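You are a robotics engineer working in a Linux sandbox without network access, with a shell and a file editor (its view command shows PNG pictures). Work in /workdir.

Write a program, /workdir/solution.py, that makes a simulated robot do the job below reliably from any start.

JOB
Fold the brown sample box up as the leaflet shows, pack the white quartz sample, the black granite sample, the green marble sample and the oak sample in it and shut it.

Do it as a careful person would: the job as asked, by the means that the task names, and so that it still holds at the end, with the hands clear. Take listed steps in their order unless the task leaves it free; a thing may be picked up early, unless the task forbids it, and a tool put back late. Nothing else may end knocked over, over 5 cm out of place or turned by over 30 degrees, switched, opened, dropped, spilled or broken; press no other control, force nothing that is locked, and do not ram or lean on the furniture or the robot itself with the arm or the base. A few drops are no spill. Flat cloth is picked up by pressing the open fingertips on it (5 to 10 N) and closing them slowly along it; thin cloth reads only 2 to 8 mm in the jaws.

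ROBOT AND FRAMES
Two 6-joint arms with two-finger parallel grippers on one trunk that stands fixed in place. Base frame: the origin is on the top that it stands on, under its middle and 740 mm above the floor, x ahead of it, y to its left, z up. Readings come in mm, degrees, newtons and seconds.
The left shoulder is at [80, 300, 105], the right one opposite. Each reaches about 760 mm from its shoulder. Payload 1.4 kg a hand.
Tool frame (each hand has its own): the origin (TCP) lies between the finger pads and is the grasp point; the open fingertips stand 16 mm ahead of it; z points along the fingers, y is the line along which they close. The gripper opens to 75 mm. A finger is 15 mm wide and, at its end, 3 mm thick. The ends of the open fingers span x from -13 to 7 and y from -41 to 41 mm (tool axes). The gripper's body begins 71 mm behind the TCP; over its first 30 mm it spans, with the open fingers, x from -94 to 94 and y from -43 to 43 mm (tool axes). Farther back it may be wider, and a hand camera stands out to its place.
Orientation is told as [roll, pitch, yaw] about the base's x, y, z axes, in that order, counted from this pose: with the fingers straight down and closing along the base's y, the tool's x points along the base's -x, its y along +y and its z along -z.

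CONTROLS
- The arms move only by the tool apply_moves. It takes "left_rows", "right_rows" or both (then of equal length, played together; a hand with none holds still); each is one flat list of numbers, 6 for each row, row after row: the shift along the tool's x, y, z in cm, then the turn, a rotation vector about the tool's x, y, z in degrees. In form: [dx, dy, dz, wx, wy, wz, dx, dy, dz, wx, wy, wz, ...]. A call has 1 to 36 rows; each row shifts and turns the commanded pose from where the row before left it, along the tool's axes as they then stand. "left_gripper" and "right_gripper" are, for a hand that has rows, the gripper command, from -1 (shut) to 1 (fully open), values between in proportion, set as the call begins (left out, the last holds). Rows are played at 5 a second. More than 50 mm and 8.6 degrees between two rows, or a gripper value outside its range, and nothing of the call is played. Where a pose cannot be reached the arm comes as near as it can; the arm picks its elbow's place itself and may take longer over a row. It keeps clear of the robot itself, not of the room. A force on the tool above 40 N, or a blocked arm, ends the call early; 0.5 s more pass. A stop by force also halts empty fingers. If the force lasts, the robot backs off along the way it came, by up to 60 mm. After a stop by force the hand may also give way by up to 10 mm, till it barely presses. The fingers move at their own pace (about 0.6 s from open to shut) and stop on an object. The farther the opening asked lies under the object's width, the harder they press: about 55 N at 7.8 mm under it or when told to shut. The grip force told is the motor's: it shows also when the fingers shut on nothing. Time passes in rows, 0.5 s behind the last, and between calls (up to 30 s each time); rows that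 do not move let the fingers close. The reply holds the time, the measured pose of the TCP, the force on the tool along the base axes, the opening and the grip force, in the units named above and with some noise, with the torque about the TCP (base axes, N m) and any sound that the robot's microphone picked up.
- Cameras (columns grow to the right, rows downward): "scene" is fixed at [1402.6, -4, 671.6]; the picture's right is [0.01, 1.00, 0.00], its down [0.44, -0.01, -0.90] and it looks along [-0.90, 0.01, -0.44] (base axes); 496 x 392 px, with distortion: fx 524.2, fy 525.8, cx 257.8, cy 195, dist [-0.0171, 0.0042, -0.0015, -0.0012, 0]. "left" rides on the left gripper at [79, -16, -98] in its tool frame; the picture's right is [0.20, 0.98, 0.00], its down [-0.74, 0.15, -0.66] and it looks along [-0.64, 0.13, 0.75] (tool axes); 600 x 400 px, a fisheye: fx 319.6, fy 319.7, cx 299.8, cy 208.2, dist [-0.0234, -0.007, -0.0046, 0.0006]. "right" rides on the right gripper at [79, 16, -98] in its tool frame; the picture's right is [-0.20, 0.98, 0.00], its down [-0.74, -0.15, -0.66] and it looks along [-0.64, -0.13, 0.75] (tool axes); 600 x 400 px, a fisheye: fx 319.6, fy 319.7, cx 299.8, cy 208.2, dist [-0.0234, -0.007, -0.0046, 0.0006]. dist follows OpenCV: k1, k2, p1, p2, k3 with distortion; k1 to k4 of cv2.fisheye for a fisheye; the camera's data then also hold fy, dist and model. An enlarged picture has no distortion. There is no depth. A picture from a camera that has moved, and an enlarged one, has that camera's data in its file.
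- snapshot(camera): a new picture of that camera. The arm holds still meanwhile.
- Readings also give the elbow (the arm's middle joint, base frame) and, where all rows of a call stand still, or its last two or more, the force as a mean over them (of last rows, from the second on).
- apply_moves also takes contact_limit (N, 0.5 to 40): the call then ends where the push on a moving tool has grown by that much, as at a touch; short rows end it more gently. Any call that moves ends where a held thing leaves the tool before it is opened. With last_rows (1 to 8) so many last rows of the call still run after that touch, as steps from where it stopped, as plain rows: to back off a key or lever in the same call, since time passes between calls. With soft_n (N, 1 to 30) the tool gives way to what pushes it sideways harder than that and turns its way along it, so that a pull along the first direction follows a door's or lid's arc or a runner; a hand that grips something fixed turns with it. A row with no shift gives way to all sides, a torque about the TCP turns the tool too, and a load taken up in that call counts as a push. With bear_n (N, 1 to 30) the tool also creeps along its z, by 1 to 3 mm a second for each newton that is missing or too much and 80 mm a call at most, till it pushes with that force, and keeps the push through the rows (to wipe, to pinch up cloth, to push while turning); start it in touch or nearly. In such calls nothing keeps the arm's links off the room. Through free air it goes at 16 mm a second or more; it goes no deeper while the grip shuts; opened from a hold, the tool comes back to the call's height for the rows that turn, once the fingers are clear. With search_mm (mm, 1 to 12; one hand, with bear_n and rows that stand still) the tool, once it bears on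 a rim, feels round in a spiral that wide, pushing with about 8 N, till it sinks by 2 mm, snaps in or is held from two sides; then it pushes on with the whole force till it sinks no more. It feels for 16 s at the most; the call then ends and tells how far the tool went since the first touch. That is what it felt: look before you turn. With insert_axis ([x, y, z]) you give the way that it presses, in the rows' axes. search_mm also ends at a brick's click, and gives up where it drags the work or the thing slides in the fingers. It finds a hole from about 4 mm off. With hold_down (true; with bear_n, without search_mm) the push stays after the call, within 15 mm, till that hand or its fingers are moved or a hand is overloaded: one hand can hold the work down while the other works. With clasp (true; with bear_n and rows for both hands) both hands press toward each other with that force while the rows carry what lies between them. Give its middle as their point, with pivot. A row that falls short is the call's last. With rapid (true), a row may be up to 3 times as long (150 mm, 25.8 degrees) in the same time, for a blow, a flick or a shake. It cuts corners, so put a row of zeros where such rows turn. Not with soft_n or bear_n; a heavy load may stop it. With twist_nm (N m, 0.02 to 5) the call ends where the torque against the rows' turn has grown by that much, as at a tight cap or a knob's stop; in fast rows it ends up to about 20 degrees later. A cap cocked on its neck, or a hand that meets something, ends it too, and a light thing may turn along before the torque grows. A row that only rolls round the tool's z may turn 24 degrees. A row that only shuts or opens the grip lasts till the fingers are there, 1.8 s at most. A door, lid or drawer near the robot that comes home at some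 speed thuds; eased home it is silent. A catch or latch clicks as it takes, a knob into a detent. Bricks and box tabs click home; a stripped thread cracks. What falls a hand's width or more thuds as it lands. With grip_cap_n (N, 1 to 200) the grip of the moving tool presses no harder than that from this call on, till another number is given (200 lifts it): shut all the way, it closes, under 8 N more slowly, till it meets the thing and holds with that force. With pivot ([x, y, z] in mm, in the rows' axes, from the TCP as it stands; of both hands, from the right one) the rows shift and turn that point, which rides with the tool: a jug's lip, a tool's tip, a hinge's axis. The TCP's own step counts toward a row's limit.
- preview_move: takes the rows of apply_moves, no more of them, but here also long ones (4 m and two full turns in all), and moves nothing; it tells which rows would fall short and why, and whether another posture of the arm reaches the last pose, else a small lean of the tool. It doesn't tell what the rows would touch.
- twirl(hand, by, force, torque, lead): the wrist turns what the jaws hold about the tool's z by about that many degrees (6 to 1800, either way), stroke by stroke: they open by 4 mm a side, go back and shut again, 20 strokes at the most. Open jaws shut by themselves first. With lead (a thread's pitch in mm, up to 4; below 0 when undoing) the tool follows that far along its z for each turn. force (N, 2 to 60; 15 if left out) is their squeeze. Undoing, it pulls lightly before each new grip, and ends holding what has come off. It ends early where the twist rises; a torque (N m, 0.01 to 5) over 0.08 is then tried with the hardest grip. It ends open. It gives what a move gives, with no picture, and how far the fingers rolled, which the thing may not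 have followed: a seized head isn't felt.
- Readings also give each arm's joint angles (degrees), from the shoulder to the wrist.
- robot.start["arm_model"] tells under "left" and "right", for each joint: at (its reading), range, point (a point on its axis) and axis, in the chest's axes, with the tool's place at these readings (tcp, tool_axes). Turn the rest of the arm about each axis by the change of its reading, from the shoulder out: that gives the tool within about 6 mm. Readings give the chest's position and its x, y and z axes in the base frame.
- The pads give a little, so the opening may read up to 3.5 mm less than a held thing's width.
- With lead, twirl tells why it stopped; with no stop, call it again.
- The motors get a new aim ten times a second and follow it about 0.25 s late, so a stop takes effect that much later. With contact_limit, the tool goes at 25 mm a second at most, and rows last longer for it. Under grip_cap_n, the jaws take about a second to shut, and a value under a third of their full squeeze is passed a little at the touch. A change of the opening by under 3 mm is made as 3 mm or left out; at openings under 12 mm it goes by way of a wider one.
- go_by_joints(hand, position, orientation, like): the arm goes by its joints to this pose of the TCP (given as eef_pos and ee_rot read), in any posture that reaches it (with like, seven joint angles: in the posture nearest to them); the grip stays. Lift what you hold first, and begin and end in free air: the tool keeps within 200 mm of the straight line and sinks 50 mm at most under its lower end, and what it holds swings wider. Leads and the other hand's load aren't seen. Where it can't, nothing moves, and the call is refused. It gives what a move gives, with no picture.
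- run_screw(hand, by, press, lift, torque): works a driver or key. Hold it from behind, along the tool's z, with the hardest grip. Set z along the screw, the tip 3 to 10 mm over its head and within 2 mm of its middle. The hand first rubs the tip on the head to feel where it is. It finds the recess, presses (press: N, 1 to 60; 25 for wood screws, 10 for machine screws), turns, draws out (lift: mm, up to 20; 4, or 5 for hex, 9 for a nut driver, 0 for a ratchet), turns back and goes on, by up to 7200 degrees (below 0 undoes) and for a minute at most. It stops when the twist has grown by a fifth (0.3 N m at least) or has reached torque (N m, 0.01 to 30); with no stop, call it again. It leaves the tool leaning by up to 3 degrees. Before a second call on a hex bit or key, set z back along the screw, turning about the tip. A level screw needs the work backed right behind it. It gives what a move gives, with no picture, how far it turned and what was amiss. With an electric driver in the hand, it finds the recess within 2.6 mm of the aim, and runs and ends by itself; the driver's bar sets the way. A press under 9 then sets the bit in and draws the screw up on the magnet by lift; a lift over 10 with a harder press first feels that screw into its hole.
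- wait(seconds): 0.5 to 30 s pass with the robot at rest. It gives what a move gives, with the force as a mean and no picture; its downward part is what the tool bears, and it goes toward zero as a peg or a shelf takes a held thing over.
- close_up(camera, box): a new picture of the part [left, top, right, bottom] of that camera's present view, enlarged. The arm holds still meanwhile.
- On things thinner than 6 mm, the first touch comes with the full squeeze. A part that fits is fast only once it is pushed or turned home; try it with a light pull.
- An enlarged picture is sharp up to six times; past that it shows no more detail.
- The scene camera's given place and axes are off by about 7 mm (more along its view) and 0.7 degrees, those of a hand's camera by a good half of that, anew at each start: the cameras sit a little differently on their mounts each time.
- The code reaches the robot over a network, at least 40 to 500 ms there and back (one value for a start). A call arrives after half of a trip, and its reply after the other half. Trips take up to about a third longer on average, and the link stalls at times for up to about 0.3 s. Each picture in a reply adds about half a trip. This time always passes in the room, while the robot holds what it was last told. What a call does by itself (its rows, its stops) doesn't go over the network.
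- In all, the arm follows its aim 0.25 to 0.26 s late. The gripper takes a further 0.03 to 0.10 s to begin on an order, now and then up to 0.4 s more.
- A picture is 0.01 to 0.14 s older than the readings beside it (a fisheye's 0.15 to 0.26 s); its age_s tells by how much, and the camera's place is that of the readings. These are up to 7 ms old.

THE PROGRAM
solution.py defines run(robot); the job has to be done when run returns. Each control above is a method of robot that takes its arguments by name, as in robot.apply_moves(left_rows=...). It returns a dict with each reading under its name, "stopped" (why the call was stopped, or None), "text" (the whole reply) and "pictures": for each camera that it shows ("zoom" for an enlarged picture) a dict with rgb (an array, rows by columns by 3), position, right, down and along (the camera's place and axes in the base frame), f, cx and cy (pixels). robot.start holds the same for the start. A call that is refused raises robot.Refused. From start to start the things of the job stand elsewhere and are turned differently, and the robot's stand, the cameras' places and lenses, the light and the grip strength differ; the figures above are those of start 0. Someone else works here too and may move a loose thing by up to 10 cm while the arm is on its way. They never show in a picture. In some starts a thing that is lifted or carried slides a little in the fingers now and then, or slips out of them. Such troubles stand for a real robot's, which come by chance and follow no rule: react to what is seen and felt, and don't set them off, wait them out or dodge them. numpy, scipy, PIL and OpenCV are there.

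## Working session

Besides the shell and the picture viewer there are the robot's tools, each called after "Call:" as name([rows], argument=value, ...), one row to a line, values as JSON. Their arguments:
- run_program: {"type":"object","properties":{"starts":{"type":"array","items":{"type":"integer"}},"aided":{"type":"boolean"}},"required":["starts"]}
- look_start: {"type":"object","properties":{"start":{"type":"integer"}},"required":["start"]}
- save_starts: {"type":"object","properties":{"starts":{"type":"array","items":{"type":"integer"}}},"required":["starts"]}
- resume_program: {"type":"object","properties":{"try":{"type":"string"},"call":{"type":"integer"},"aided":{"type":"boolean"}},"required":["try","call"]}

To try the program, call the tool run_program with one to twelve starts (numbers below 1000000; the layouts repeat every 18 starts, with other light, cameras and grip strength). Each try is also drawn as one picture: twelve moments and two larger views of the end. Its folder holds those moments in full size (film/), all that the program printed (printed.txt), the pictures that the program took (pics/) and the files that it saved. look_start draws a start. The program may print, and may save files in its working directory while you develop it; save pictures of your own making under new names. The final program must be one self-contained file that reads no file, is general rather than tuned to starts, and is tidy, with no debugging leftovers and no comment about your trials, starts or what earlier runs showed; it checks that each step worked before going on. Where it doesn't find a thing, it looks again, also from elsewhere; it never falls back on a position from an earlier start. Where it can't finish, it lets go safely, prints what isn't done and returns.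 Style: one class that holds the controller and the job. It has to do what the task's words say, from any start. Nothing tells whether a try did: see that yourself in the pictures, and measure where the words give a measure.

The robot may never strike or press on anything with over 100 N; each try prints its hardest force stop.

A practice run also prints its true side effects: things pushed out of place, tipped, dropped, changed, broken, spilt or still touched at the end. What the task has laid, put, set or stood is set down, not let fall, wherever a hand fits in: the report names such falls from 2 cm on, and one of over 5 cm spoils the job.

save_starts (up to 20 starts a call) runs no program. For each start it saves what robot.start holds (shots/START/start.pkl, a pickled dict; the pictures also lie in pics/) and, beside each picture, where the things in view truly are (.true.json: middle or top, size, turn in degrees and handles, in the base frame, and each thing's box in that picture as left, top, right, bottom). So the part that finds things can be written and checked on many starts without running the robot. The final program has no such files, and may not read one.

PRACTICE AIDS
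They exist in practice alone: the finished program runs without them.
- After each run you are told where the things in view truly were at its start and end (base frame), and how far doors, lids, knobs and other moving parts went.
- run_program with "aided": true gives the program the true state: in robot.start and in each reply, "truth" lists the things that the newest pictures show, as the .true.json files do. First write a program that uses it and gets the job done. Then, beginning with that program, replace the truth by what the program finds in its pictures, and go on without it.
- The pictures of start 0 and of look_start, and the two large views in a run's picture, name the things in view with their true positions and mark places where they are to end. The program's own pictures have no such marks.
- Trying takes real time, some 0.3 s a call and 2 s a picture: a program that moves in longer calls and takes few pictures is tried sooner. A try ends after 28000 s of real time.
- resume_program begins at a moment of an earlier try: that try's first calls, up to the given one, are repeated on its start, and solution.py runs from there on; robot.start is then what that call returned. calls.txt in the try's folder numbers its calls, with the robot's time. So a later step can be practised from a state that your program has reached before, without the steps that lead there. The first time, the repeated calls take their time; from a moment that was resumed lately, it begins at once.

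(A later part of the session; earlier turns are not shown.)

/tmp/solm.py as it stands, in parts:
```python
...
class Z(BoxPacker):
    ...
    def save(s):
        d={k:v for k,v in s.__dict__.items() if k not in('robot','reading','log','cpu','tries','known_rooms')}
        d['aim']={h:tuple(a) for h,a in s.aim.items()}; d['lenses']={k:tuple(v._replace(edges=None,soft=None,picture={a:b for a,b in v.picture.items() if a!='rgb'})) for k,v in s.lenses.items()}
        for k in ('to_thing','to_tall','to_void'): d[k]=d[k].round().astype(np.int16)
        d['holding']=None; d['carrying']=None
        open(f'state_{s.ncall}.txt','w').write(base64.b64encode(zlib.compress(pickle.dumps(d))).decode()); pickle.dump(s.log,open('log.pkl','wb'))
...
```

Call:
run_program(starts=[124,125,126,127,128,129,130,131], aided=false)

```text
start 124: the program ran to its end; ended at 1447 s after 638 calls; force stops 0; side effects: none; picture: runs/112_start124/film.png
truly, at the start (base frame, mm): brown sample box middle [193.0, -126.0, 2.0], turned 29.0 degrees; white quartz sample middle [369.0, 214.0, 14.0], turned -85.0 degrees; brown sample box inside top [192.0, -125.0, 3.0], turned 29.0 degrees; black granite sample middle [286.0, 120.0, 14.0], turned -85.0 degrees; green marble sample middle [381.0, 135.0, 14.0], turned -77.0 degrees; oak sample middle [274.0, 199.0, 14.0], turned -84.0 degrees; brown sample box inner wall middle [269.0, -261.0, 2.0], turned to -0.0 degrees (shut 90.0, open 0.0); blue sample tray middle [328.0, 167.0, 6.0], turned -81.0 degrees; brown sample box right front ear middle [331.0, -166.0, 2.0], turned to -0.0 degrees (shut 90.0, open 0.0); brown sample box wall top middle [256.0, -238.0, 2.0], turned to -0.0 degrees (shut 90.0, open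 0.0); brown sample box front wall middle [243.0, -214.0, 2.0], turned to -0.0 degrees (shut 90.0, open 0.0); brown sample box left front ear middle [156.0, -265.0, 2.0], turned to -0.0 degrees (shut 90.0, open 0.0); brown sample box right side middle [281.0, -77.0, 2.0], turned to -0.0 degrees (shut 90.0, open 0.0); brown sample box right lid wing middle [174.0, 92.0, 2.0], turned to 0.0 degrees (shut 90.0, open 0.0); brown sample box left side middle [105.0, -176.0, 2.0], turned to -0.0 degrees (shut 90.0, open 0.0); brown sample box right back ear middle [231.0, 11.0, 2.0], turned to 0.0 degrees (shut 90.0, open 0.0)
truly, at the end (base frame, mm): brown sample box middle [308.0, -41.0, 2.0], turned -170.0 degrees; white quartz sample middle [344.0, -71.0, 13.0], turned -171.0 degrees; brown sample box inside top [308.0, -42.0, 3.0], turned -170.0 degrees; black granite sample middle [284.0, -80.0, 13.0], turned -171.0 degrees; green marble sample middle [331.0, -8.0, 13.0], turned -80.0 degrees; oak sample middle [275.0, -24.0, 13.0], turned -81.0 degrees; red t-shirt middle [78.0, 531.0, 34.0], its own corners (two of the hem, then the upper outer ends) [[115.0, 537.0, 1.0], [67.0, 503.0, 1.0], [34.0, 442.0, 1.0], [83.0, 598.0, 1.0]], the middle of its top edge [51.0, 509.0, 60.0], 17% lying open; blue sample tray middle [328.0, 170.0, 6.0], turned -82.0 degrees; brown sample box back wall middle [322.0, -117.0, 26.0], turned to 87.3 degrees (shut 90.0, open 0.0); brown sample box left back ear middle [370.0, -104.0, 26.0], turned to 89.4 degrees (shut 90.0, open 0.0); brown sample box lid middle [309.0, -48.0, 50.0], turned to 92.0 degrees (shut 90.0, open 0.0); brown sample box right lid wing middle [240.0, -57.0, 32.0], turned to 96.5 degrees (shut 90.0, open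 0.0); brown sample box right side middle [232.0, -55.0, 26.0], turned to 89.7 degrees (shut 90.0, open 0.0); brown sample box wall top middle [294.0, 32.0, 50.0], turned to 84.6 degrees (shut 90.0, open 0.0); brown sample box front wall middle [294.0, 35.0, 26.0], turned to 89.4 degrees (shut 90.0, open 0.0); brown sample box left lid wing middle [377.0, -32.0, 32.0], turned to 96.7 degrees (shut 90.0, open 0.0)
truly, parts that move: brown sample box inner wall turns from 90 (shut) to 0 (open) degrees: -0 at the start, -7.8 to 100.6 on the way, 94.5 at the end; brown sample box right front ear turns from 90 (shut) to 0 (open) degrees: -0 at the start, -1.1 to 158.1 on the way, 89.6 at the end; brown sample box wall top turns from 90 (shut) to 0 (open) degrees: -0 at the start, -0 to 126 on the way, 84.6 at the end; brown sample box front wall turns from 90 (shut) to 0 (open) degrees: -0 at the start, -0 to 90.9 on the way, 89.4 at the end; brown sample box left front ear turns from 90 (shut) to 0 (open) degrees: -0 at the start, -7.8 to 158.9 on the way, 89.6 at the end; brown sample box right side turns from 90 (shut) to 0 (open) degrees: -0 at the start, -0 to 134.8 on the way, 89.7 at the end; brown sample box right lid wing turns from 90 (shut) to 0 (open) degrees: 0 at the start, 0 to 172 on the way, 96.5 at the end; brown sample box left side turns from 90 (shut) to 0 (open) degrees: -0 at the start, -0 to 138.3 on the way, 89.1 at the end

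start 125: the program ran to its end; ended at 1184 s after 511 calls; force stops 0; side effects: none; picture: runs/112_start125/film.png
truly, at the start (base frame, mm): brown sample box middle [259.0, -203.0, 2.0], turned 173.0 degrees; white quartz sample middle [432.0, 87.0, 14.0], turned 105.0 degrees; brown sample box inside top [259.0, -205.0, 3.0], turned 173.0 degrees; black granite sample middle [497.0, 194.0, 14.0], turned 105.0 degrees; green marble sample middle [406.0, 163.0, 14.0], turned 113.0 degrees; oak sample middle [523.0, 118.0, 14.0], turned 106.0 degrees; brown sample box left back ear middle [347.0, -315.0, 2.0], turned to 0.0 degrees (shut 90.0, open 0.0); brown sample box left side middle [359.0, -215.0, 2.0], turned to -0.0 degrees (shut 90.0, open 0.0); brown sample box left lid wing middle [324.0, -412.0, 2.0], turned to 0.0 degrees (shut 90.0, open 0.0); brown sample box back wall middle [247.0, -303.0, 2.0], turned to -0.0 degrees (shut 90.0, open 0.0); blue sample tray middle [465.0, 140.0, 6.0], turned 109.0 degrees; brown sample box left front ear middle [371.0, -113.0, 2.0], turned to -0.0 degrees (shut 90.0, open 0.0); brown sample box lid middle [235.0, -398.0, 2.0], turned to 0.0 degrees (shut 90.0, open 0.0); red t-shirt middle [184.0, 425.0, 34.0], its own corners (two of the hem, then the upper outer ends) [[221.0, 431.0, 1.0], [173.0, 397.0, 1.0], [140.0, 336.0, 1.0], [189.0, 491.0, 1.0]], the middle of its top edge [157.0, 403.0, 60.0], 17% lying open; brown sample box front wall middle [271.0, -103.0, 2.0], turned to -0.0 degrees (shut 90.0, open 0.0); brown sample box right back ear middle [147.0, -290.0, 2.0], turned to 0.0 degrees (shut 90.0, open 0.0)
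truly, at the end (base frame, mm): brown sample box middle [258.0, -137.0, 2.0], turned 0.0 degrees; green marble sample middle [225.0, -171.0, 13.0], turned 92.0 degrees; red t-shirt middle [184.0, 425.0, 34.0], its own corners (two of the hem, then the upper outer ends) [[221.0, 431.0, 1.0], [173.0, 397.0, 1.0], [140.0, 336.0, 1.0], [189.0, 491.0, 1.0]], the middle of its top edge [157.0, 403.0, 60.0], 17% lying open; brown sample box wall top middle [258.0, -210.0, 50.0], turned to 83.6 degrees (shut 90.0, open 0.0); brown sample box front wall middle [258.0, -213.0, 26.0], turned to 89.4 degrees (shut 90.0, open 0.0); brown sample box inner wall middle [258.0, -206.0, 27.0], turned to 95.5 degrees (shut 90.0, open 0.0); brown sample box lid flap middle [258.0, -202.0, 27.0], turned to 86.1 degrees (shut 90.0, open 0.0); brown sample box left front ear middle [211.0, -210.0, 26.0], turned to 89.6 degrees (shut 90.0, open 0.0); brown sample box lid middle [258.0, -129.0, 48.0], turned to 93.6 degrees (shut 90.0, open 0.0); brown sample box right lid wing middle [328.0, -132.0, 30.0], turned to 96.7 degrees (shut 90.0, open 0.0); brown sample box right side middle [334.0, -136.0, 26.0], turned to 89.9 degrees (shut 90.0, open 0.0); brown sample box left lid wing middle [188.0, -133.0, 30.0], turned to 95.9 degrees (shut 90.0, open 0.0); brown sample box left side middle [181.0, -137.0, 26.0], turned to 89.4 degrees (shut 90.0, open 0.0); brown sample box right back ear middle [307.0, -63.0, 26.0], turned to 89.4 degrees (shut 90.0, open 0.0); brown sample box back wall middle [257.0, -59.0, 26.0], turned to 87.5 degrees (shut 90.0, open 0.0); brown sample box left back ear middle [208.0, -63.0, 26.0], turned to 89.4 degrees (shut 90.0, open 0.0)
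truly, parts that move: brown sample box left back ear turns from 90 (shut) to 0 (open) degrees: 0 at the start, -3.7 to 172.1 on the way, 89.4 at the end; brown sample box left side turns from 90 (shut) to 0 (open) degrees: -0 at the start, -0 to 136.3 on the way, 89.4 at the end; brown sample box left lid wing turns from 90 (shut) to 0 (open) degrees: 0 at the start, 0 to 172 on the way, 95.9 at the end; brown sample box back wall turns from 90 (shut) to 0 (open) degrees: -0 at the start, -0.4 to 90.5 on the way, 87.5 at the end; brown sample box left front ear turns from 90 (shut) to 0 (open) degrees: -0 at the start, -3.7 to 161.7 on the way, 89.6 at the end; brown sample box lid turns from 90 (shut) to 0 (open) degrees: 0 at the start, -3.3 to 93.6 on the way, 93.6 at the end; brown sample box front wall turns from 90 (shut) to 0 (open) degrees: -0 at the start, -0 to 91 on the way, 89.4 at the end; brown sample box right back ear turns from 90 (shut) to 0 (open) degrees: 0 at the start, -5 to 172.1 on the way, 89.4 at the end

start 126: the program ran to its end; ended at 1400 s after 550 calls; force stops 0; side effects: none; picture: runs/112_start126/film.png
truly, at the start (base frame, mm): brown sample box middle [181.0, -24.0, 2.0], turned 44.0 degrees; white quartz sample middle [527.0, 187.0, 14.0], turned -154.0 degrees; brown sample box inside top [179.0, -23.0, 3.0], turned 44.0 degrees; black granite sample middle [410.0, 230.0, 14.0], turned -154.0 degrees; green marble sample middle [458.0, 147.0, 14.0], turned -146.0 degrees; oak sample middle [479.0, 270.0, 14.0], turned -153.0 degrees; blue sample tray middle [469.0, 209.0, 6.0], turned -150.0 degrees; brown sample box inner wall middle [288.0, -136.0, 2.0], turned to 0.0 degrees (shut 90.0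, open 0.0); brown sample box wall top middle [269.0, -116.0, 2.0], turned to -0.0 degrees (shut 90.0, open 0.0); brown sample box front wall middle [250.0, -97.0, 2.0], turned to -0.0 degrees (shut 90.0, open 0.0); brown sample box left front ear middle [179.0, -167.0, 2.0], turned to -0.0 degrees (shut 90.0, open 0.0); brown sample box right back ear middle [183.0, 118.0, 2.0], turned to 0.0 degrees (shut 90.0, open 0.0); brown sample box right front ear middle [324.0, -28.0, 2.0], turned to -0.0 degrees (shut 90.0, open 0.0); brown sample box right side middle [253.0, 46.0, 2.0], turned to -0.0 degrees (shut 90.0, open 0.0); brown sample box right lid wing middle [107.0, 182.0, 2.0], turned to 0.0 degrees (shut 90.0, open 0.0); brown sample box left side middle [108.0, -94.0, 2.0], turned to -0.0 degrees (shut 90.0, open 0.0)
truly, at the end (base frame, mm): brown sample box middle [273.0, -76.0, 2.0], turned 3.0 degrees; green marble sample middle [245.0, -99.0, 13.0], turned 94.0 degrees; red t-shirt middle [114.0, 567.0, 34.0], its own corners (two of the hem, then the upper outer ends) [[150.0, 572.0, 1.0], [102.0, 538.0, 1.0], [69.0, 477.0, 1.0], [118.0, 633.0, 1.0]], the middle of its top edge [86.0, 545.0, 60.0], 17% lying open; brown sample box wall top middle [277.0, -149.0, 50.0], turned to 84.4 degrees (shut 90.0, open 0.0); brown sample box front wall middle [277.0, -152.0, 26.0], turned to 89.4 degrees (shut 90.0, open 0.0); brown sample box left front ear middle [229.0, -151.0, 26.0], turned to 89.6 degrees (shut 90.0, open 0.0); brown sample box inner wall middle [276.0, -145.0, 26.0], turned to 94.7 degrees (shut 90.0, open 0.0); brown sample box lid flap middle [276.0, -141.0, 31.0], turned to 87.5 degrees (shut 90.0, open 0.0); brown sample box right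 front ear middle [324.0, -147.0, 26.0], turned to 89.6 degrees (shut 90.0, open 0.0); brown sample box lid middle [273.0, -69.0, 50.0], turned to 92.1 degrees (shut 90.0, open 0.0); blue sample tray middle [469.0, 209.0, 6.0], turned -150.0 degrees; brown sample box left lid wing middle [204.0, -75.0, 32.0], turned to 97.5 degrees (shut 90.0, open 0.0); brown sample box left side middle [197.0, -79.0, 26.0], turned to 89.1 degrees (shut 90.0, open 0.0); brown sample box right lid wing middle [343.0, -69.0, 32.0], turned to 97.8 degrees (shut 90.0, open 0.0); brown sample box right side middle [350.0, -72.0, 26.0], turned to 89.1 degrees (shut 90.0, open 0.0); brown sample box left back ear middle [220.0, -4.0, 26.0], turned to 89.5 degrees (shut 90.0, open 0.0)
truly, parts that move: brown sample box inner wall turns from 90 (shut) to 0 (open) degrees: 0 at the start, -7.5 to 110.1 on the way, 94.7 at the end; brown sample box wall top turns from 90 (shut) to 0 (open) degrees: -0 at the start, -0 to 116.7 on the way, 84.4 at the end; brown sample box front wall turns from 90 (shut) to 0 (open) degrees: -0 at the start, -0 to 91.1 on the way, 89.4 at the end; brown sample box left front ear turns from 90 (shut) to 0 (open) degrees: -0 at the start, -3.3 to 162.2 on the way, 89.6 at the end; brown sample box right back ear turns from 90 (shut) to 0 (open) degrees: 0 at the start, -4.8 to 172 on the way, 93 at the end; brown sample box right front ear turns from 90 (shut) to 0 (open) degrees: -0 at the start, -4.8 to 161.7 on the way, 89.6 at the end; brown sample box right side turns from 90 (shut) to 0 (open) degrees: -0 at the start, -0 to 136.9 on the way, 89.1 at the end; brown sample box right lid wing turns from 90 (shut) to 0 (open) degrees: 0 at the start, 0 to 172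 on the way, 97.8 at the end

start 127: the program ran to its end; ended at 1097 s after 481 calls; force stops 0; side effects: none; picture: runs/112_start127/film.png
truly, at the start (base frame, mm): brown sample box middle [280.0, -74.0, 2.0], turned 75.0 degrees; white quartz sample middle [493.0, 182.0, 14.0], turned -52.0 degrees; brown sample box inside top [279.0, -74.0, 3.0], turned 75.0 degrees; black granite sample middle [474.0, 59.0, 14.0], turned -52.0 degrees; green marble sample middle [546.0, 123.0, 14.0], turned -44.0 degrees; oak sample middle [421.0, 118.0, 14.0], turned -51.0 degrees; brown sample box left front ear middle [353.0, -198.0, 2.0], turned to -0.0 degrees (shut 90.0, open 0.0); brown sample box inner wall middle [430.0, -114.0, 2.0], turned to 0.0 degrees (shut 90.0, open 0.0); brown sample box left side middle [254.0, -172.0, 2.0], turned to -0.0 degrees (shut 90.0, open 0.0); brown sample box wall top middle [404.0, -107.0, 2.0], turned to -0.0 degrees (shut 90.0, open 0.0); blue sample tray middle [484.0, 120.0, 6.0], turned -48.0 degrees; brown sample box front wall middle [378.0, -100.0, 2.0], turned to -0.0 degrees (shut 90.0, open 0.0); red t-shirt middle [184.0, 496.0, 34.0], its own corners (two of the hem, then the upper outer ends) [[221.0, 501.0, 1.0], [173.0, 468.0, 1.0], [140.0, 406.0, 1.0], [189.0, 562.0, 1.0]], the middle of its top edge [157.0, 474.0, 60.0], 17% lying open; brown sample box left back ear middle [158.0, -146.0, 2.0], turned to 0.0 degrees (shut 90.0, open 0.0); brown sample box right side middle [306.0, 23.0, 2.0], turned to -0.0 degrees (shut 90.0, open 0.0); brown sample box right front ear middle [405.0, -4.0, 2.0], turned to -0.0 degrees (shut 90.0, open 0.0)
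truly, at the end (base frame, mm): brown sample box middle [335.0, -78.0, 2.0], turned 27.0 degrees; green marble sample middle [321.0, -118.0, 13.0], turned -63.0 degrees; red t-shirt middle [184.0, 496.0, 34.0], its own corners (two of the hem, then the upper outer ends) [[221.0, 501.0, 1.0], [173.0, 468.0, 1.0], [140.0, 406.0, 1.0], [189.0, 562.0, 1.0]], the middle of its top edge [157.0, 474.0, 60.0], 17% lying open; brown sample box left front ear middle [326.0, -165.0, 26.0], turned to 89.6 degrees (shut 90.0, open 0.0); brown sample box wall top middle [368.0, -143.0, 50.0], turned to 83.2 degrees (shut 90.0, open 0.0); brown sample box front wall middle [370.0, -146.0, 26.0], turned to 89.4 degrees (shut 90.0, open 0.0); brown sample box inner wall middle [367.0, -140.0, 27.0], turned to 95.9 degrees (shut 90.0, open 0.0); brown sample box lid flap middle [365.0, -136.0, 29.0], turned to 86.6 degrees (shut 90.0, open 0.0); brown sample box left side middle [267.0, -112.0, 26.0], turned to 89.3 degrees (shut 90.0, open 0.0); brown sample box left lid wing middle [271.0, -105.0, 31.0], turned to 96.7 degrees (shut 90.0, open 0.0); brown sample box lid middle [332.0, -71.0, 49.0], turned to 93.1 degrees (shut 90.0, open 0.0); brown sample box left back ear middle [258.0, -34.0, 26.0], turned to 89.4 degrees (shut 90.0, open 0.0); blue sample tray middle [484.0, 120.0, 6.0], turned -48.0 degrees; brown sample box right side middle [404.0, -43.0, 26.0], turned to 89.3 degrees (shut 90.0, open 0.0); brown sample box back wall middle [300.0, -8.0, 26.0], turned to 87.4 degrees (shut 90.0, open 0.0)
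truly, parts that move: brown sample box left front ear turns from 90 (shut) to 0 (open) degrees: -0 at the start, -5.9 to 161.6 on the way, 89.6 at the end; brown sample box inner wall turns from 90 (shut) to 0 (open) degrees: 0 at the start, -7.7 to 102.2 on the way, 95.9 at the end; brown sample box left side turns from 90 (shut) to 0 (open) degrees: -0 at the start, -0 to 137.4 on the way, 89.3 at the end; brown sample box wall top turns from 90 (shut) to 0 (open) degrees: -0 at the start, -0 to 120 on the way, 83.2 at the end; brown sample box front wall turns from 90 (shut) to 0 (open) degrees: -0 at the start, -0.1 to 91 on the way, 89.4 at the end; brown sample box left back ear turns from 90 (shut) to 0 (open) degrees: 0 at the start, -5.9 to 172.1 on the way, 89.4 at the end; brown sample box right side turns from 90 (shut) to 0 (open) degrees: -0 at the start, -0 to 137.1 on the way, 89.3 at the end; brown sample box right front ear turns from 90 (shut) to 0 (open) degrees: -0 at the start, -5.3 to 159.5 on the way, 89.6 at the end

start 128: the program ran to its end; ended at 1285 s after 508 calls; force stops 0; side effects: none; picture: runs/112_start128/film.png
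truly, at the start (base frame, mm): brown sample box middle [234.0, -144.0, 2.0], turned 136.0 degrees; white quartz sample middle [487.0, 121.0, 14.0], turned -131.0 degrees; brown sample box inside top [233.0, -146.0, 3.0], turned 136.0 degrees; black granite sample middle [363.0, 115.0, 14.0], turned -131.0 degrees; green marble sample middle [439.0, 57.0, 14.0], turned -123.0 degrees; oak sample middle [411.0, 179.0, 14.0], turned -130.0 degrees; brown sample box left side middle [306.0, -215.0, 2.0], turned to -0.0 degrees (shut 90.0, open 0.0); brown sample box left front ear middle [377.0, -142.0, 2.0], turned to -0.0 degrees (shut 90.0, open 0.0); brown sample box left back ear middle [235.0, -286.0, 2.0], turned to 0.0 degrees (shut 90.0, open 0.0); blue sample tray middle [425.0, 118.0, 6.0], turned -127.0 degrees; brown sample box front wall middle [304.0, -72.0, 2.0], turned to -0.0 degrees (shut 90.0, open 0.0); brown sample box left lid wing middle [159.0, -350.0, 2.0], turned to 0.0 degrees (shut 90.0, open 0.0); brown sample box back wall middle [163.0, -216.0, 2.0], turned to -0.0 degrees (shut 90.0, open 0.0); brown sample box wall top middle [323.0, -53.0, 2.0], turned to -0.0 degrees (shut 90.0, open 0.0); brown sample box inner wall middle [342.0, -34.0, 2.0], turned to 0.0 degrees (shut 90.0, open 0.0); red t-shirt middle [184.0, 496.0, 34.0], its own corners (two of the hem, then the upper outer ends) [[221.0, 501.0, 1.0], [173.0, 468.0, 1.0], [140.0, 406.0, 1.0], [189.0, 562.0, 1.0]], the middle of its top edge [157.0, 474.0, 60.0], 17% lying open
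truly, at the end (base frame, mm): brown sample box middle [261.0, -143.0, 2.0], turned 15.0 degrees; green marble sample middle [238.0, -177.0, 13.0], turned -77.0 degrees; red t-shirt middle [184.0, 496.0, 34.0], its own corners (two of the hem, then the upper outer ends) [[221.0, 501.0, 1.0], [173.0, 468.0, 1.0], [140.0, 406.0, 1.0], [189.0, 562.0, 1.0]], the middle of its top edge [157.0, 474.0, 60.0], 17% lying open; brown sample box wall top middle [280.0, -214.0, 50.0], turned to 84.1 degrees (shut 90.0, open 0.0); brown sample box left front ear middle [234.0, -225.0, 25.0], turned to 89.6 degrees (shut 90.0, open 0.0); brown sample box front wall middle [281.0, -217.0, 26.0], turned to 89.4 degrees (shut 90.0, open 0.0); brown sample box inner wall middle [279.0, -210.0, 27.0], turned to 95.0 degrees (shut 90.0, open 0.0); brown sample box lid flap middle [278.0, -206.0, 24.0], turned to 85.0 degrees (shut 90.0, open 0.0); brown sample box left side middle [188.0, -162.0, 26.0], turned to 90.6 degrees (shut 90.0, open 0.0); brown sample box lid middle [260.0, -136.0, 47.0], turned to 94.7 degrees (shut 90.0, open 0.0); brown sample box left lid wing middle [193.0, -155.0, 28.0], turned to 97.5 degrees (shut 90.0, open 0.0); brown sample box right lid wing middle [327.0, -120.0, 28.0], turned to 98.0 degrees (shut 90.0, open 0.0); brown sample box right side middle [335.0, -123.0, 26.0], turned to 90.4 degrees (shut 90.0, open 0.0); brown sample box left back ear middle [195.0, -84.0, 25.0], turned to 89.5 degrees (shut 90.0, open 0.0); brown sample box back wall middle [242.0, -67.0, 26.0], turned to 87.6 degrees (shut 90.0, open 0.0); blue sample tray middle [425.0, 118.0, 6.0], turned -127.0 degrees
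truly, parts that move: brown sample box left side turns from 90 (shut) to 0 (open) degrees: -0 at the start, -0 to 136.6 on the way, 90.6 at the end; brown sample box left front ear turns from 90 (shut) to 0 (open) degrees: -0 at the start, -4.2 to 159.3 on the way, 89.6 at the end; brown sample box left back ear turns from 90 (shut) to 0 (open) degrees: 0 at the start, -4.2 to 172 on the way, 89.5 at the end; brown sample box front wall turns from 90 (shut) to 0 (open) degrees: -0 at the start, -0 to 91.2 on the way, 89.4 at the end; brown sample box left lid wing turns from 90 (shut) to 0 (open) degrees: 0 at the start, -0.5 to 172 on the way, 97.5 at the end; brown sample box back wall turns from 90 (shut) to 0 (open) degrees: -0 at the start, -0.8 to 89.4 on the way, 87.6 at the end; brown sample box wall top turns from 90 (shut) to 0 (open) degrees: -0 at the start, -0 to 98.4 on the way, 84.1 at the end; brown sample box inner wall turns from 90 (shut) to 0 (open) degrees: 0 at the start, -7.7 to 110.3 on the way, 95 at the end

start 129: the program ran to its end; ended at 1357 s after 505 calls; force stops 0; side effects: none; picture: runs/112_start129/film.png
truly, at the start (base frame, mm): brown sample box middle [250.0, -185.0, 2.0], turned 131.0 degrees; white quartz sample middle [430.0, 1.0, 14.0], turned 41.0 degrees; brown sample box inside top [248.0, -186.0, 3.0], turned 131.0 degrees; black granite sample middle [555.0, -11.0, 14.0], turned 41.0 degrees; green marble sample middle [487.0, 57.0, 14.0], turned 49.0 degrees; oak sample middle [498.0, -67.0, 14.0], turned 42.0 degrees; brown sample box left side middle [316.0, -260.0, 2.0], turned to -0.0 degrees (shut 90.0, open 0.0); brown sample box left front ear middle [393.0, -193.0, 2.0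], turned to -0.0 degrees (shut 90.0, open 0.0); brown sample box left back ear middle [241.0, -326.0, 2.0], turned to 0.0 degrees (shut 90.0, open 0.0); brown sample box front wall middle [325.0, -118.0, 2.0], turned to -0.0 degrees (shut 90.0, open 0.0); brown sample box wall top middle [346.0, -100.0, 2.0], turned to -0.0 degrees (shut 90.0, open 0.0); brown sample box inner wall middle [366.0, -82.0, 2.0], turned to 0.0 degrees (shut 90.0, open 0.0); brown sample box back wall middle [174.0, -251.0, 2.0], turned to -0.0 degrees (shut 90.0, open 0.0); red t-shirt middle [184.0, 425.0, 34.0], its own corners (two of the hem, then the upper outer ends) [[221.0, 431.0, 1.0], [173.0, 397.0, 1.0], [140.0, 336.0, 1.0], [189.0, 491.0, 1.0]], the middle of its top edge [157.0, 403.0, 60.0], 17% lying open; brown sample box left lid wing middle [159.0, -384.0, 2.0], turned to 0.0 degrees (shut 90.0, open 0.0); brown sample box right front ear middle [260.0, -41.0, 2.0], turned to -0.0 degrees (shut 90.0, open 0.0)
truly, at the end (base frame, mm): brown sample box middle [274.0, -158.0, 2.0], turned 8.0 degrees; green marble sample middle [246.0, -191.0, 13.0], turned 99.0 degrees; red t-shirt middle [184.0, 425.0, 34.0], its own corners (two of the hem, then the upper outer ends) [[221.0, 431.0, 1.0], [173.0, 397.0, 1.0], [140.0, 336.0, 1.0], [189.0, 491.0, 1.0]], the middle of its top edge [157.0, 403.0, 60.0], 17% lying open; brown sample box wall top middle [285.0, -231.0, 50.0], turned to 85.0 degrees (shut 90.0, open 0.0); brown sample box left front ear middle [238.0, -238.0, 26.0], turned to 89.6 degrees (shut 90.0, open 0.0); brown sample box front wall middle [285.0, -234.0, 26.0], turned to 89.4 degrees (shut 90.0, open 0.0); brown sample box lid flap middle [283.0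, -223.0, 30.0], turned to 87.0 degrees (shut 90.0, open 0.0); brown sample box inner wall middle [284.0, -227.0, 26.0], turned to 94.2 degrees (shut 90.0, open 0.0); brown sample box lid middle [273.0, -151.0, 50.0], turned to 92.6 degrees (shut 90.0, open 0.0); brown sample box left lid wing middle [205.0, -164.0, 31.0], turned to 97.5 degrees (shut 90.0, open 0.0); brown sample box left side middle [198.0, -169.0, 26.0], turned to 89.4 degrees (shut 90.0, open 0.0); brown sample box right lid wing middle [342.0, -144.0, 31.0], turned to 97.6 degrees (shut 90.0, open 0.0); brown sample box right side middle [350.0, -147.0, 26.0], turned to 89.2 degrees (shut 90.0, open 0.0); brown sample box left back ear middle [214.0, -92.0, 26.0], turned to 89.4 degrees (shut 90.0, open 0.0); brown sample box back wall middle [263.0, -81.0, 26.0], turned to 87.4 degrees (shut 90.0, open 0.0)
truly, parts that move: brown sample box left side turns from 90 (shut) to 0 (open) degrees: -0 at the start, -0 to 136.7 on the way, 89.4 at the end; brown sample box left front ear turns from 90 (shut) to 0 (open) degrees: -0 at the start, -4.4 to 160.9 on the way, 89.6 at the end; brown sample box left back ear turns from 90 (shut) to 0 (open) degrees: 0 at the start, -4.4 to 172.1 on the way, 89.4 at the end; brown sample box front wall turns from 90 (shut) to 0 (open) degrees: -0 at the start, -0 to 90.3 on the way, 89.4 at the end; brown sample box wall top turns from 90 (shut) to 0 (open) degrees: -0 at the start, -0 to 115.7 on the way, 85 at the end; brown sample box inner wall turns from 90 (shut) to 0 (open) degrees: 0 at the start, -7.7 to 108.9 on the way, 94.2 at the end; brown sample box back wall turns from 90 (shut) to 0 (open) degrees: -0 at the start, -0.5 to 90.6 on the way,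 87.4 at the end; brown sample box left lid wing turns from 90 (shut) to 0 (open) degrees: 0 at the start, -0.3 to 172 on the way, 97.5 at the end

start 130: the program ran to its end; ended at 1301 s after 528 calls; force stops 0; side effects: none; picture: runs/112_start130/film.png
truly, at the start (base frame, mm): brown sample box middle [270.0, -59.0, 2.0], turned 39.0 degrees; white quartz sample middle [480.0, 184.0, 14.0], turned -15.0 degrees; brown sample box inside top [269.0, -58.0, 3.0], turned 39.0 degrees; black granite sample middle [541.0, 75.0, 14.0], turned -15.0 degrees; green marble sample middle [559.0, 169.0, 14.0], turned -7.0 degrees; oak sample middle [463.0, 89.0, 14.0], turned -14.0 degrees; brown sample box inner wall middle [367.0, -180.0, 2.0], turned to 0.0 degrees (shut 90.0, open 0.0); brown sample box wall top middle [350.0, -159.0, 2.0], turned to -0.0 degrees (shut 90.0, open 0.0); brown sample box left front ear middle [255.0, -202.0, 2.0], turned to -0.0 degrees (shut 90.0, open 0.0); brown sample box front wall middle [333.0, -137.0, 2.0], turned to -0.0 degrees (shut 90.0, open 0.0); blue sample tray middle [511.0, 129.0, 6.0], turned -11.0 degrees; brown sample box right front ear middle [412.0, -76.0, 2.0], turned to -0.0 degrees (shut 90.0, open 0.0); brown sample box right lid wing middle [215.0, 153.0, 2.0], turned to 0.0 degrees (shut 90.0, open 0.0); brown sample box right back ear middle [285.0, 82.0, 2.0], turned to 0.0 degrees (shut 90.0, open 0.0); brown sample box left side middle [191.0, -122.0, 2.0], turned to -0.0 degrees (shut 90.0, open 0.0); red t-shirt middle [184.0, 496.0, 34.0], its own corners (two of the hem, then the upper outer ends) [[221.0, 501.0, 1.0], [173.0, 468.0, 1.0], [140.0, 406.0, 1.0],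 [189.0, 562.0, 1.0]], the middle of its top edge [157.0, 474.0, 60.0], 17% lying open
truly, at the end (base frame, mm): brown sample box middle [287.0, -114.0, 2.0], turned -2.0 degrees; red t-shirt middle [184.0, 496.0, 34.0], its own corners (two of the hem, then the upper outer ends) [[221.0, 501.0, 1.0], [173.0, 468.0, 1.0], [140.0, 406.0, 1.0], [189.0, 562.0, 1.0]], the middle of its top edge [157.0, 474.0, 60.0], 17% lying open; brown sample box wall top middle [285.0, -188.0, 50.0], turned to 87.9 degrees (shut 90.0, open 0.0); brown sample box front wall middle [285.0, -191.0, 26.0], turned to 89.4 degrees (shut 90.0, open 0.0); brown sample box left front ear middle [237.0, -186.0, 26.0], turned to 89.6 degrees (shut 90.0, open 0.0); brown sample box inner wall middle [285.0, -184.0, 26.0], turned to 91.2 degrees (shut 90.0, open 0.0); brown sample box lid flap middle [285.0, -179.0, 27.0], turned to 86.2 degrees (shut 90.0, open 0.0); brown sample box lid middle [287.0, -107.0, 48.0], turned to 93.5 degrees (shut 90.0, open 0.0); brown sample box left lid wing middle [217.0, -108.0, 30.0], turned to 97.3 degrees (shut 90.0, open 0.0); brown sample box left side middle [210.0, -112.0, 26.0], turned to 89.4 degrees (shut 90.0, open 0.0); brown sample box right lid wing middle [357.0, -112.0, 30.0], turned to 97.1 degrees (shut 90.0, open 0.0); brown sample box right side middle [364.0, -116.0, 26.0], turned to 89.4 degrees (shut 90.0, open 0.0); brown sample box left back ear middle [239.0, -39.0, 26.0], turned to 89.6 degrees (shut 90.0, open 0.0); brown sample box back wall middle [289.0, -37.0, 26.0], turned to 87.6 degrees (shut 90.0, open 0.0); blue sample tray middle [511.0, 129.0, 6.0], turned -11.0 degrees
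truly, parts that move: brown sample box inner wall turns from 90 (shut) to 0 (open) degrees: 0 at the start, -7.7 to 102.7 on the way, 91.2 at the end; brown sample box wall top turns from 90 (shut) to 0 (open) degrees: -0 at the start, -0 to 114.8 on the way, 87.9 at the end; brown sample box left front ear turns from 90 (shut) to 0 (open) degrees: -0 at the start, -3.6 to 158.1 on the way, 89.6 at the end; brown sample box front wall turns from 90 (shut) to 0 (open) degrees: -0 at the start, -0 to 91 on the way, 89.4 at the end; brown sample box right front ear turns from 90 (shut) to 0 (open) degrees: -0 at the start, -3.7 to 158.8 on the way, 89.6 at the end; brown sample box right lid wing turns from 90 (shut) to 0 (open) degrees: 0 at the start, 0 to 172 on the way, 97.1 at the end; brown sample box right back ear turns from 90 (shut) to 0 (open) degrees: 0 at the start, -3.7 to 172 on the way, 91.6 at the end; brown sample box left side turns from 90 (shut) to 0 (open) degrees: -0 at the start, -0 to 136.2 on the way, 89.4 at the end

start 131: the program ran to its end; ended at 1195 s after 503 calls; force stops 0; side effects: none; picture: runs/112_start131/film.png
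truly, at the start (base frame, mm): brown sample box middle [244.0, 43.0, 2.0], turned -115.0 degrees; white quartz sample middle [189.0, -234.0, 14.0], turned 24.0 degrees; black granite sample middle [305.0, -282.0, 14.0], turned 24.0 degrees; green marble sample middle [260.0, -197.0, 14.0], turned 32.0 degrees; oak sample middle [234.0, -319.0, 14.0], turned 25.0 degrees; box leaflet middle [354.0, 428.0, 133.0], turned -85.0 degrees; blue sample tray middle [247.0, -258.0, 6.0], turned 28.0 degrees; brown sample box right lid wing middle [386.0, -124.0, 2.0], turned to 0.0 degrees (shut 90.0, open 0.0); brown sample box right back ear middle [292.0, -91.0, 2.0], turned to 0.0 degrees (shut 90.0, open 0.0); brown sample box lid flap middle [504.0, -79.0, 2.0], turned to 0.0 degrees (shut 90.0, open 0.0); brown sample box lid middle [422.0, -41.0, 2.0], turned to 0.0 degrees (shut 90.0, open 0.0); red t-shirt middle [670.0, -331.0, 34.0], its own corners (two of the hem, then the upper outer ends) [[648.0, -361.0, 1.0], [659.0, -303.0, 1.0], [638.0, -237.0, 1.0], [714.0, -381.0, 1.0]], the middle of its top edge [674.0, -296.0, 60.0], 17% lying open; brown sample box left front ear middle [194.0, 177.0, 2.0], turned to -0.0 degrees (shut 90.0, open 0.0); brown sample box back wall middle [335.0, 0.0, 2.0], turned to -0.0 degrees (shut 90.0, open 0.0); brown sample box right side middle [201.0, -48.0, 2.0], turned to -0.0 degrees (shut 90.0, open 0.0); brown sample box left side middle [287.0, 134.0, 2.0], turned to -0.0 degrees (shut 90.0, open 0.0)
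truly, at the end (base frame, mm): brown sample box middle [409.0, -110.0, 2.0], turned 42.0 degrees; brown sample box inside top [407.0, -109.0, 3.0], turned 42.0 degrees; green marble sample middle [407.0, -148.0, 13.0], turned 43.0 degrees; box leaflet middle [354.0, 428.0, 133.0], turned -85.0 degrees; blue sample tray middle [247.0, -258.0, 6.0], turned 28.0 degrees; brown sample box left side middle [351.0, -161.0, 26.0], turned to 89.6 degrees (shut 90.0, open 0.0); brown sample box left lid wing middle [353.0, -154.0, 30.0], turned to 95.2 degrees (shut 90.0, open 0.0); brown sample box left front ear middle [422.0, -196.0, 26.0], turned to 89.6 degrees (shut 90.0, open 0.0); brown sample box wall top middle [458.0, -165.0, 50.0], turned to 89.1 degrees (shut 90.0, open 0.0); brown sample box front wall middle [460.0, -167.0, 26.0], turned to 89.4 degrees (shut 90.0, open 0.0); brown sample box lid flap middle [452.0, -158.0, 28.0], turned to 86.2 degrees (shut 90.0, open 0.0); brown sample box inner wall middle [455.0, -162.0, 26.0], turned to 90.0 degrees (shut 90.0, open 0.0); brown sample box lid middle [404.0, -105.0, 48.0], turned to 93.5 degrees (shut 90.0, open 0.0); brown sample box left back ear middle [323.0, -88.0, 26.0], turned to 89.4 degrees (shut 90.0, open 0.0); brown sample box back wall middle [357.0, -52.0, 26.0], turned to 87.5 degrees (shut 90.0, open 0.0); brown sample box right lid wing middle [458.0, -60.0, 30.0], turned to 96.6 degrees (shut 90.0, open 0.0)
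truly, parts that move: brown sample box right lid wing turns from 90 (shut) to 0 (open) degrees: 0 at the start, 0 to 172 on the way, 96.6 at the end; brown sample box right back ear turns from 90 (shut) to 0 (open) degrees: 0 at the start, -6.9 to 172 on the way, 89.5 at the end; brown sample box lid flap turns from 90 (shut) to 0 (open) degrees: 0 at the start, -14.2 to 109.8 on the way, 86.2 at the end; brown sample box lid turns from 90 (shut) to 0 (open) degrees: 0 at the start, -1.5 to 93.5 on the way, 93.5 at the end; brown sample box left front ear turns from 90 (shut) to 0 (open) degrees: -0 at the start, -3.2 to 159.6 on the way, 89.6 at the end; brown sample box back wall turns from 90 (shut) to 0 (open) degrees: -0 at the start, -0.9 to 88.5 on the way, 87.5 at the end; brown sample box right side turns from 90 (shut) to 0 (open) degrees: -0 at the start, -0 to 137.9 on the way, 90.6 at the end; brown sample box left side turns from 90 (shut) to 0 (open) degrees: -0 at the start, -0 to 136 on the way, 89.6 at the end
```

View /workdir/runs/112_start128/film.png

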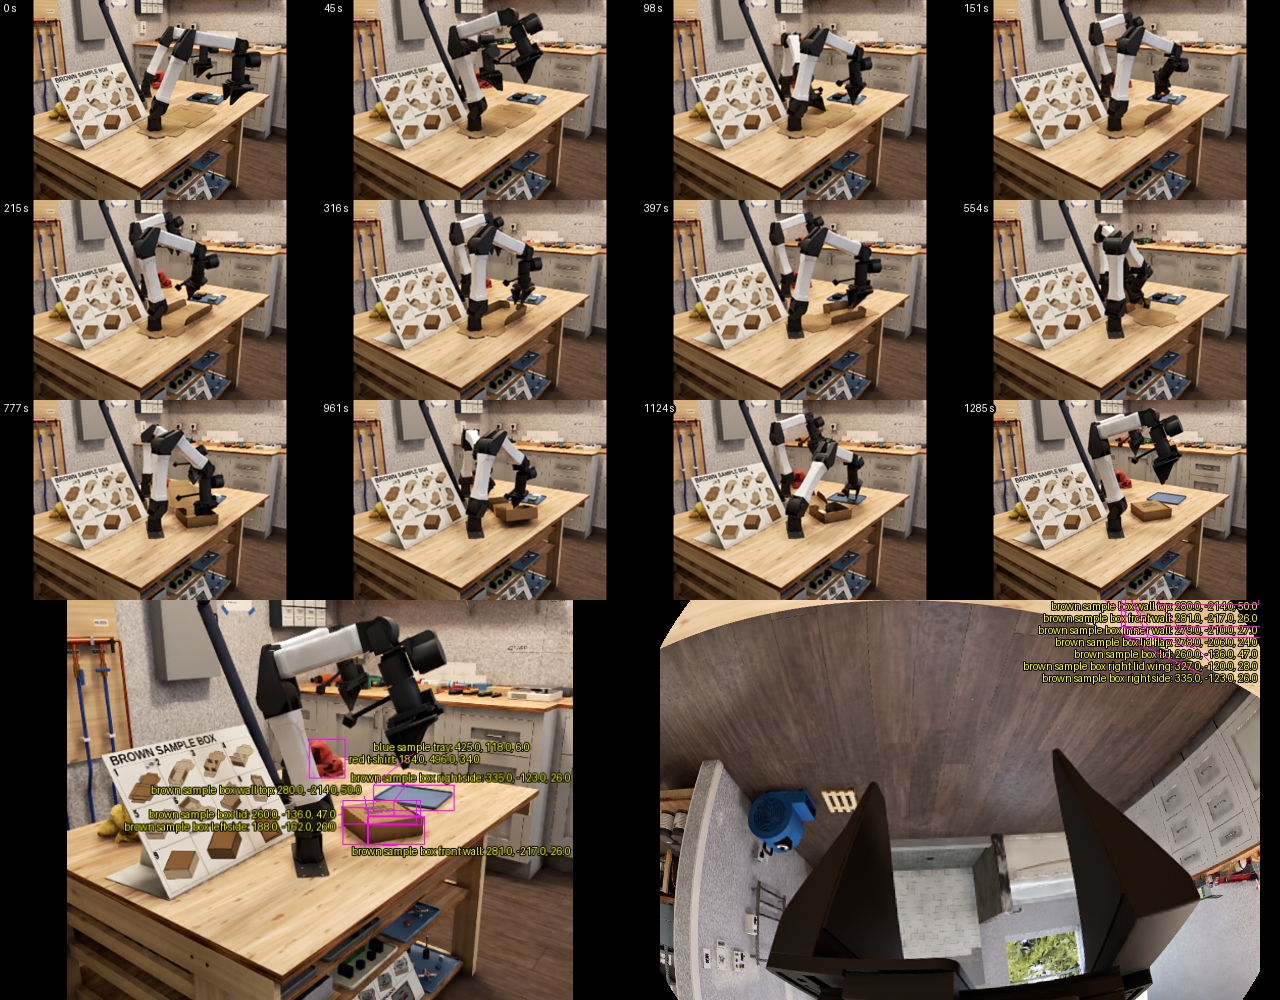

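```bash
cd /workdir; ls runs/112_start128/pics | tail -30; tail -30 runs/112_start128/calls.txt | cut -c1-150
```

```text
514_left.json
514_left.png
521_zoom.json
521_zoom.png
522_left.json
522_left.png
528_right.json
528_right.png
529_zoom.json
529_zoom.png
531_zoom.json
531_zoom.png
532_right.json
532_right.png
535_left.json
535_left.png
544_right.json
544_right.png
545_zoom.json
545_zoom.png
547_zoom.json
547_zoom.png
548_left.json
548_left.png
552_right.json
552_right.png
561_right.json
561_right.png
562_zoom.json
562_zoom.png
479 1211.5 s apply_moves
480 1214.5 s apply_moves
481 1214.7 s snapshot
482 1216.5 s apply_moves
483 1221.1 s apply_moves
484 1224.3 s apply_moves
485 1227.1 s wait
486 1230.8 s apply_moves
487 1233.9 s apply_moves
488 1235.4 s apply_moves
489 1238.1 s apply_moves
490 1238.3 s snapshot
491 1239.2 s close_up
492 1247.6 s apply_moves
493 1247.9 s close_up
494 1248.8 s snapshot
495 1254.3 s apply_moves
496 1257.3 s apply_moves
497 1257.6 s snapshot
498 1259.4 s apply_moves
499 1261.8 s apply_moves
500 1263.6 s apply_moves
501 1265.2 s apply_moves
502 1266.3 s apply_moves
503 1269.3 s apply_moves
504 1270.5 s apply_moves
505 1275.8 s apply_moves
506 1276.0 s snapshot
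507 1276.9 s close_up
508 1285.2 s apply_moves
```

```bash
cd /workdir; cat > dev/ends.py <<'E'
import sys,glob,os,re
from PIL import Image,ImageDraw
runs=sys.argv[1:]
W,H=300,200
N=6
sheet=Image.new('RGB',(W*N,H*len(runs)))
for r,run in enumerate(runs):
    d=f'/workdir/runs/{run}'
    hands=sorted(p for p in glob.glob(d+'/pics/*.png') if re.search('_(left|right).png',p))
    # the last ten hand pictures, thinned
    picks=[hands[i] for i in (-10,-9,-8,-7,-1)]+[sorted(glob.glob(d+'/film/*.png'))[-1]]
    for c,p in enumerate(picks):
        im=Image.open(p).convert('RGB').resize((W,H)); ImageDraw.Draw(im).text((3,3),run[-3:]+' '+os.path.basename(p),fill=(255,255,0))
        sheet.paste(im,(c*W,r*H))
sheet.save('/tmp/v.png')
E
python3 dev/ends.py 112_start12{4,5,6,7}; cp /tmp/v.png /tmp/v1.png;  python3 dev/ends.py 112_start{128,129,130,131}; cp /tmp/v.png /tmp/v2.png
```

```text
(no output)
```

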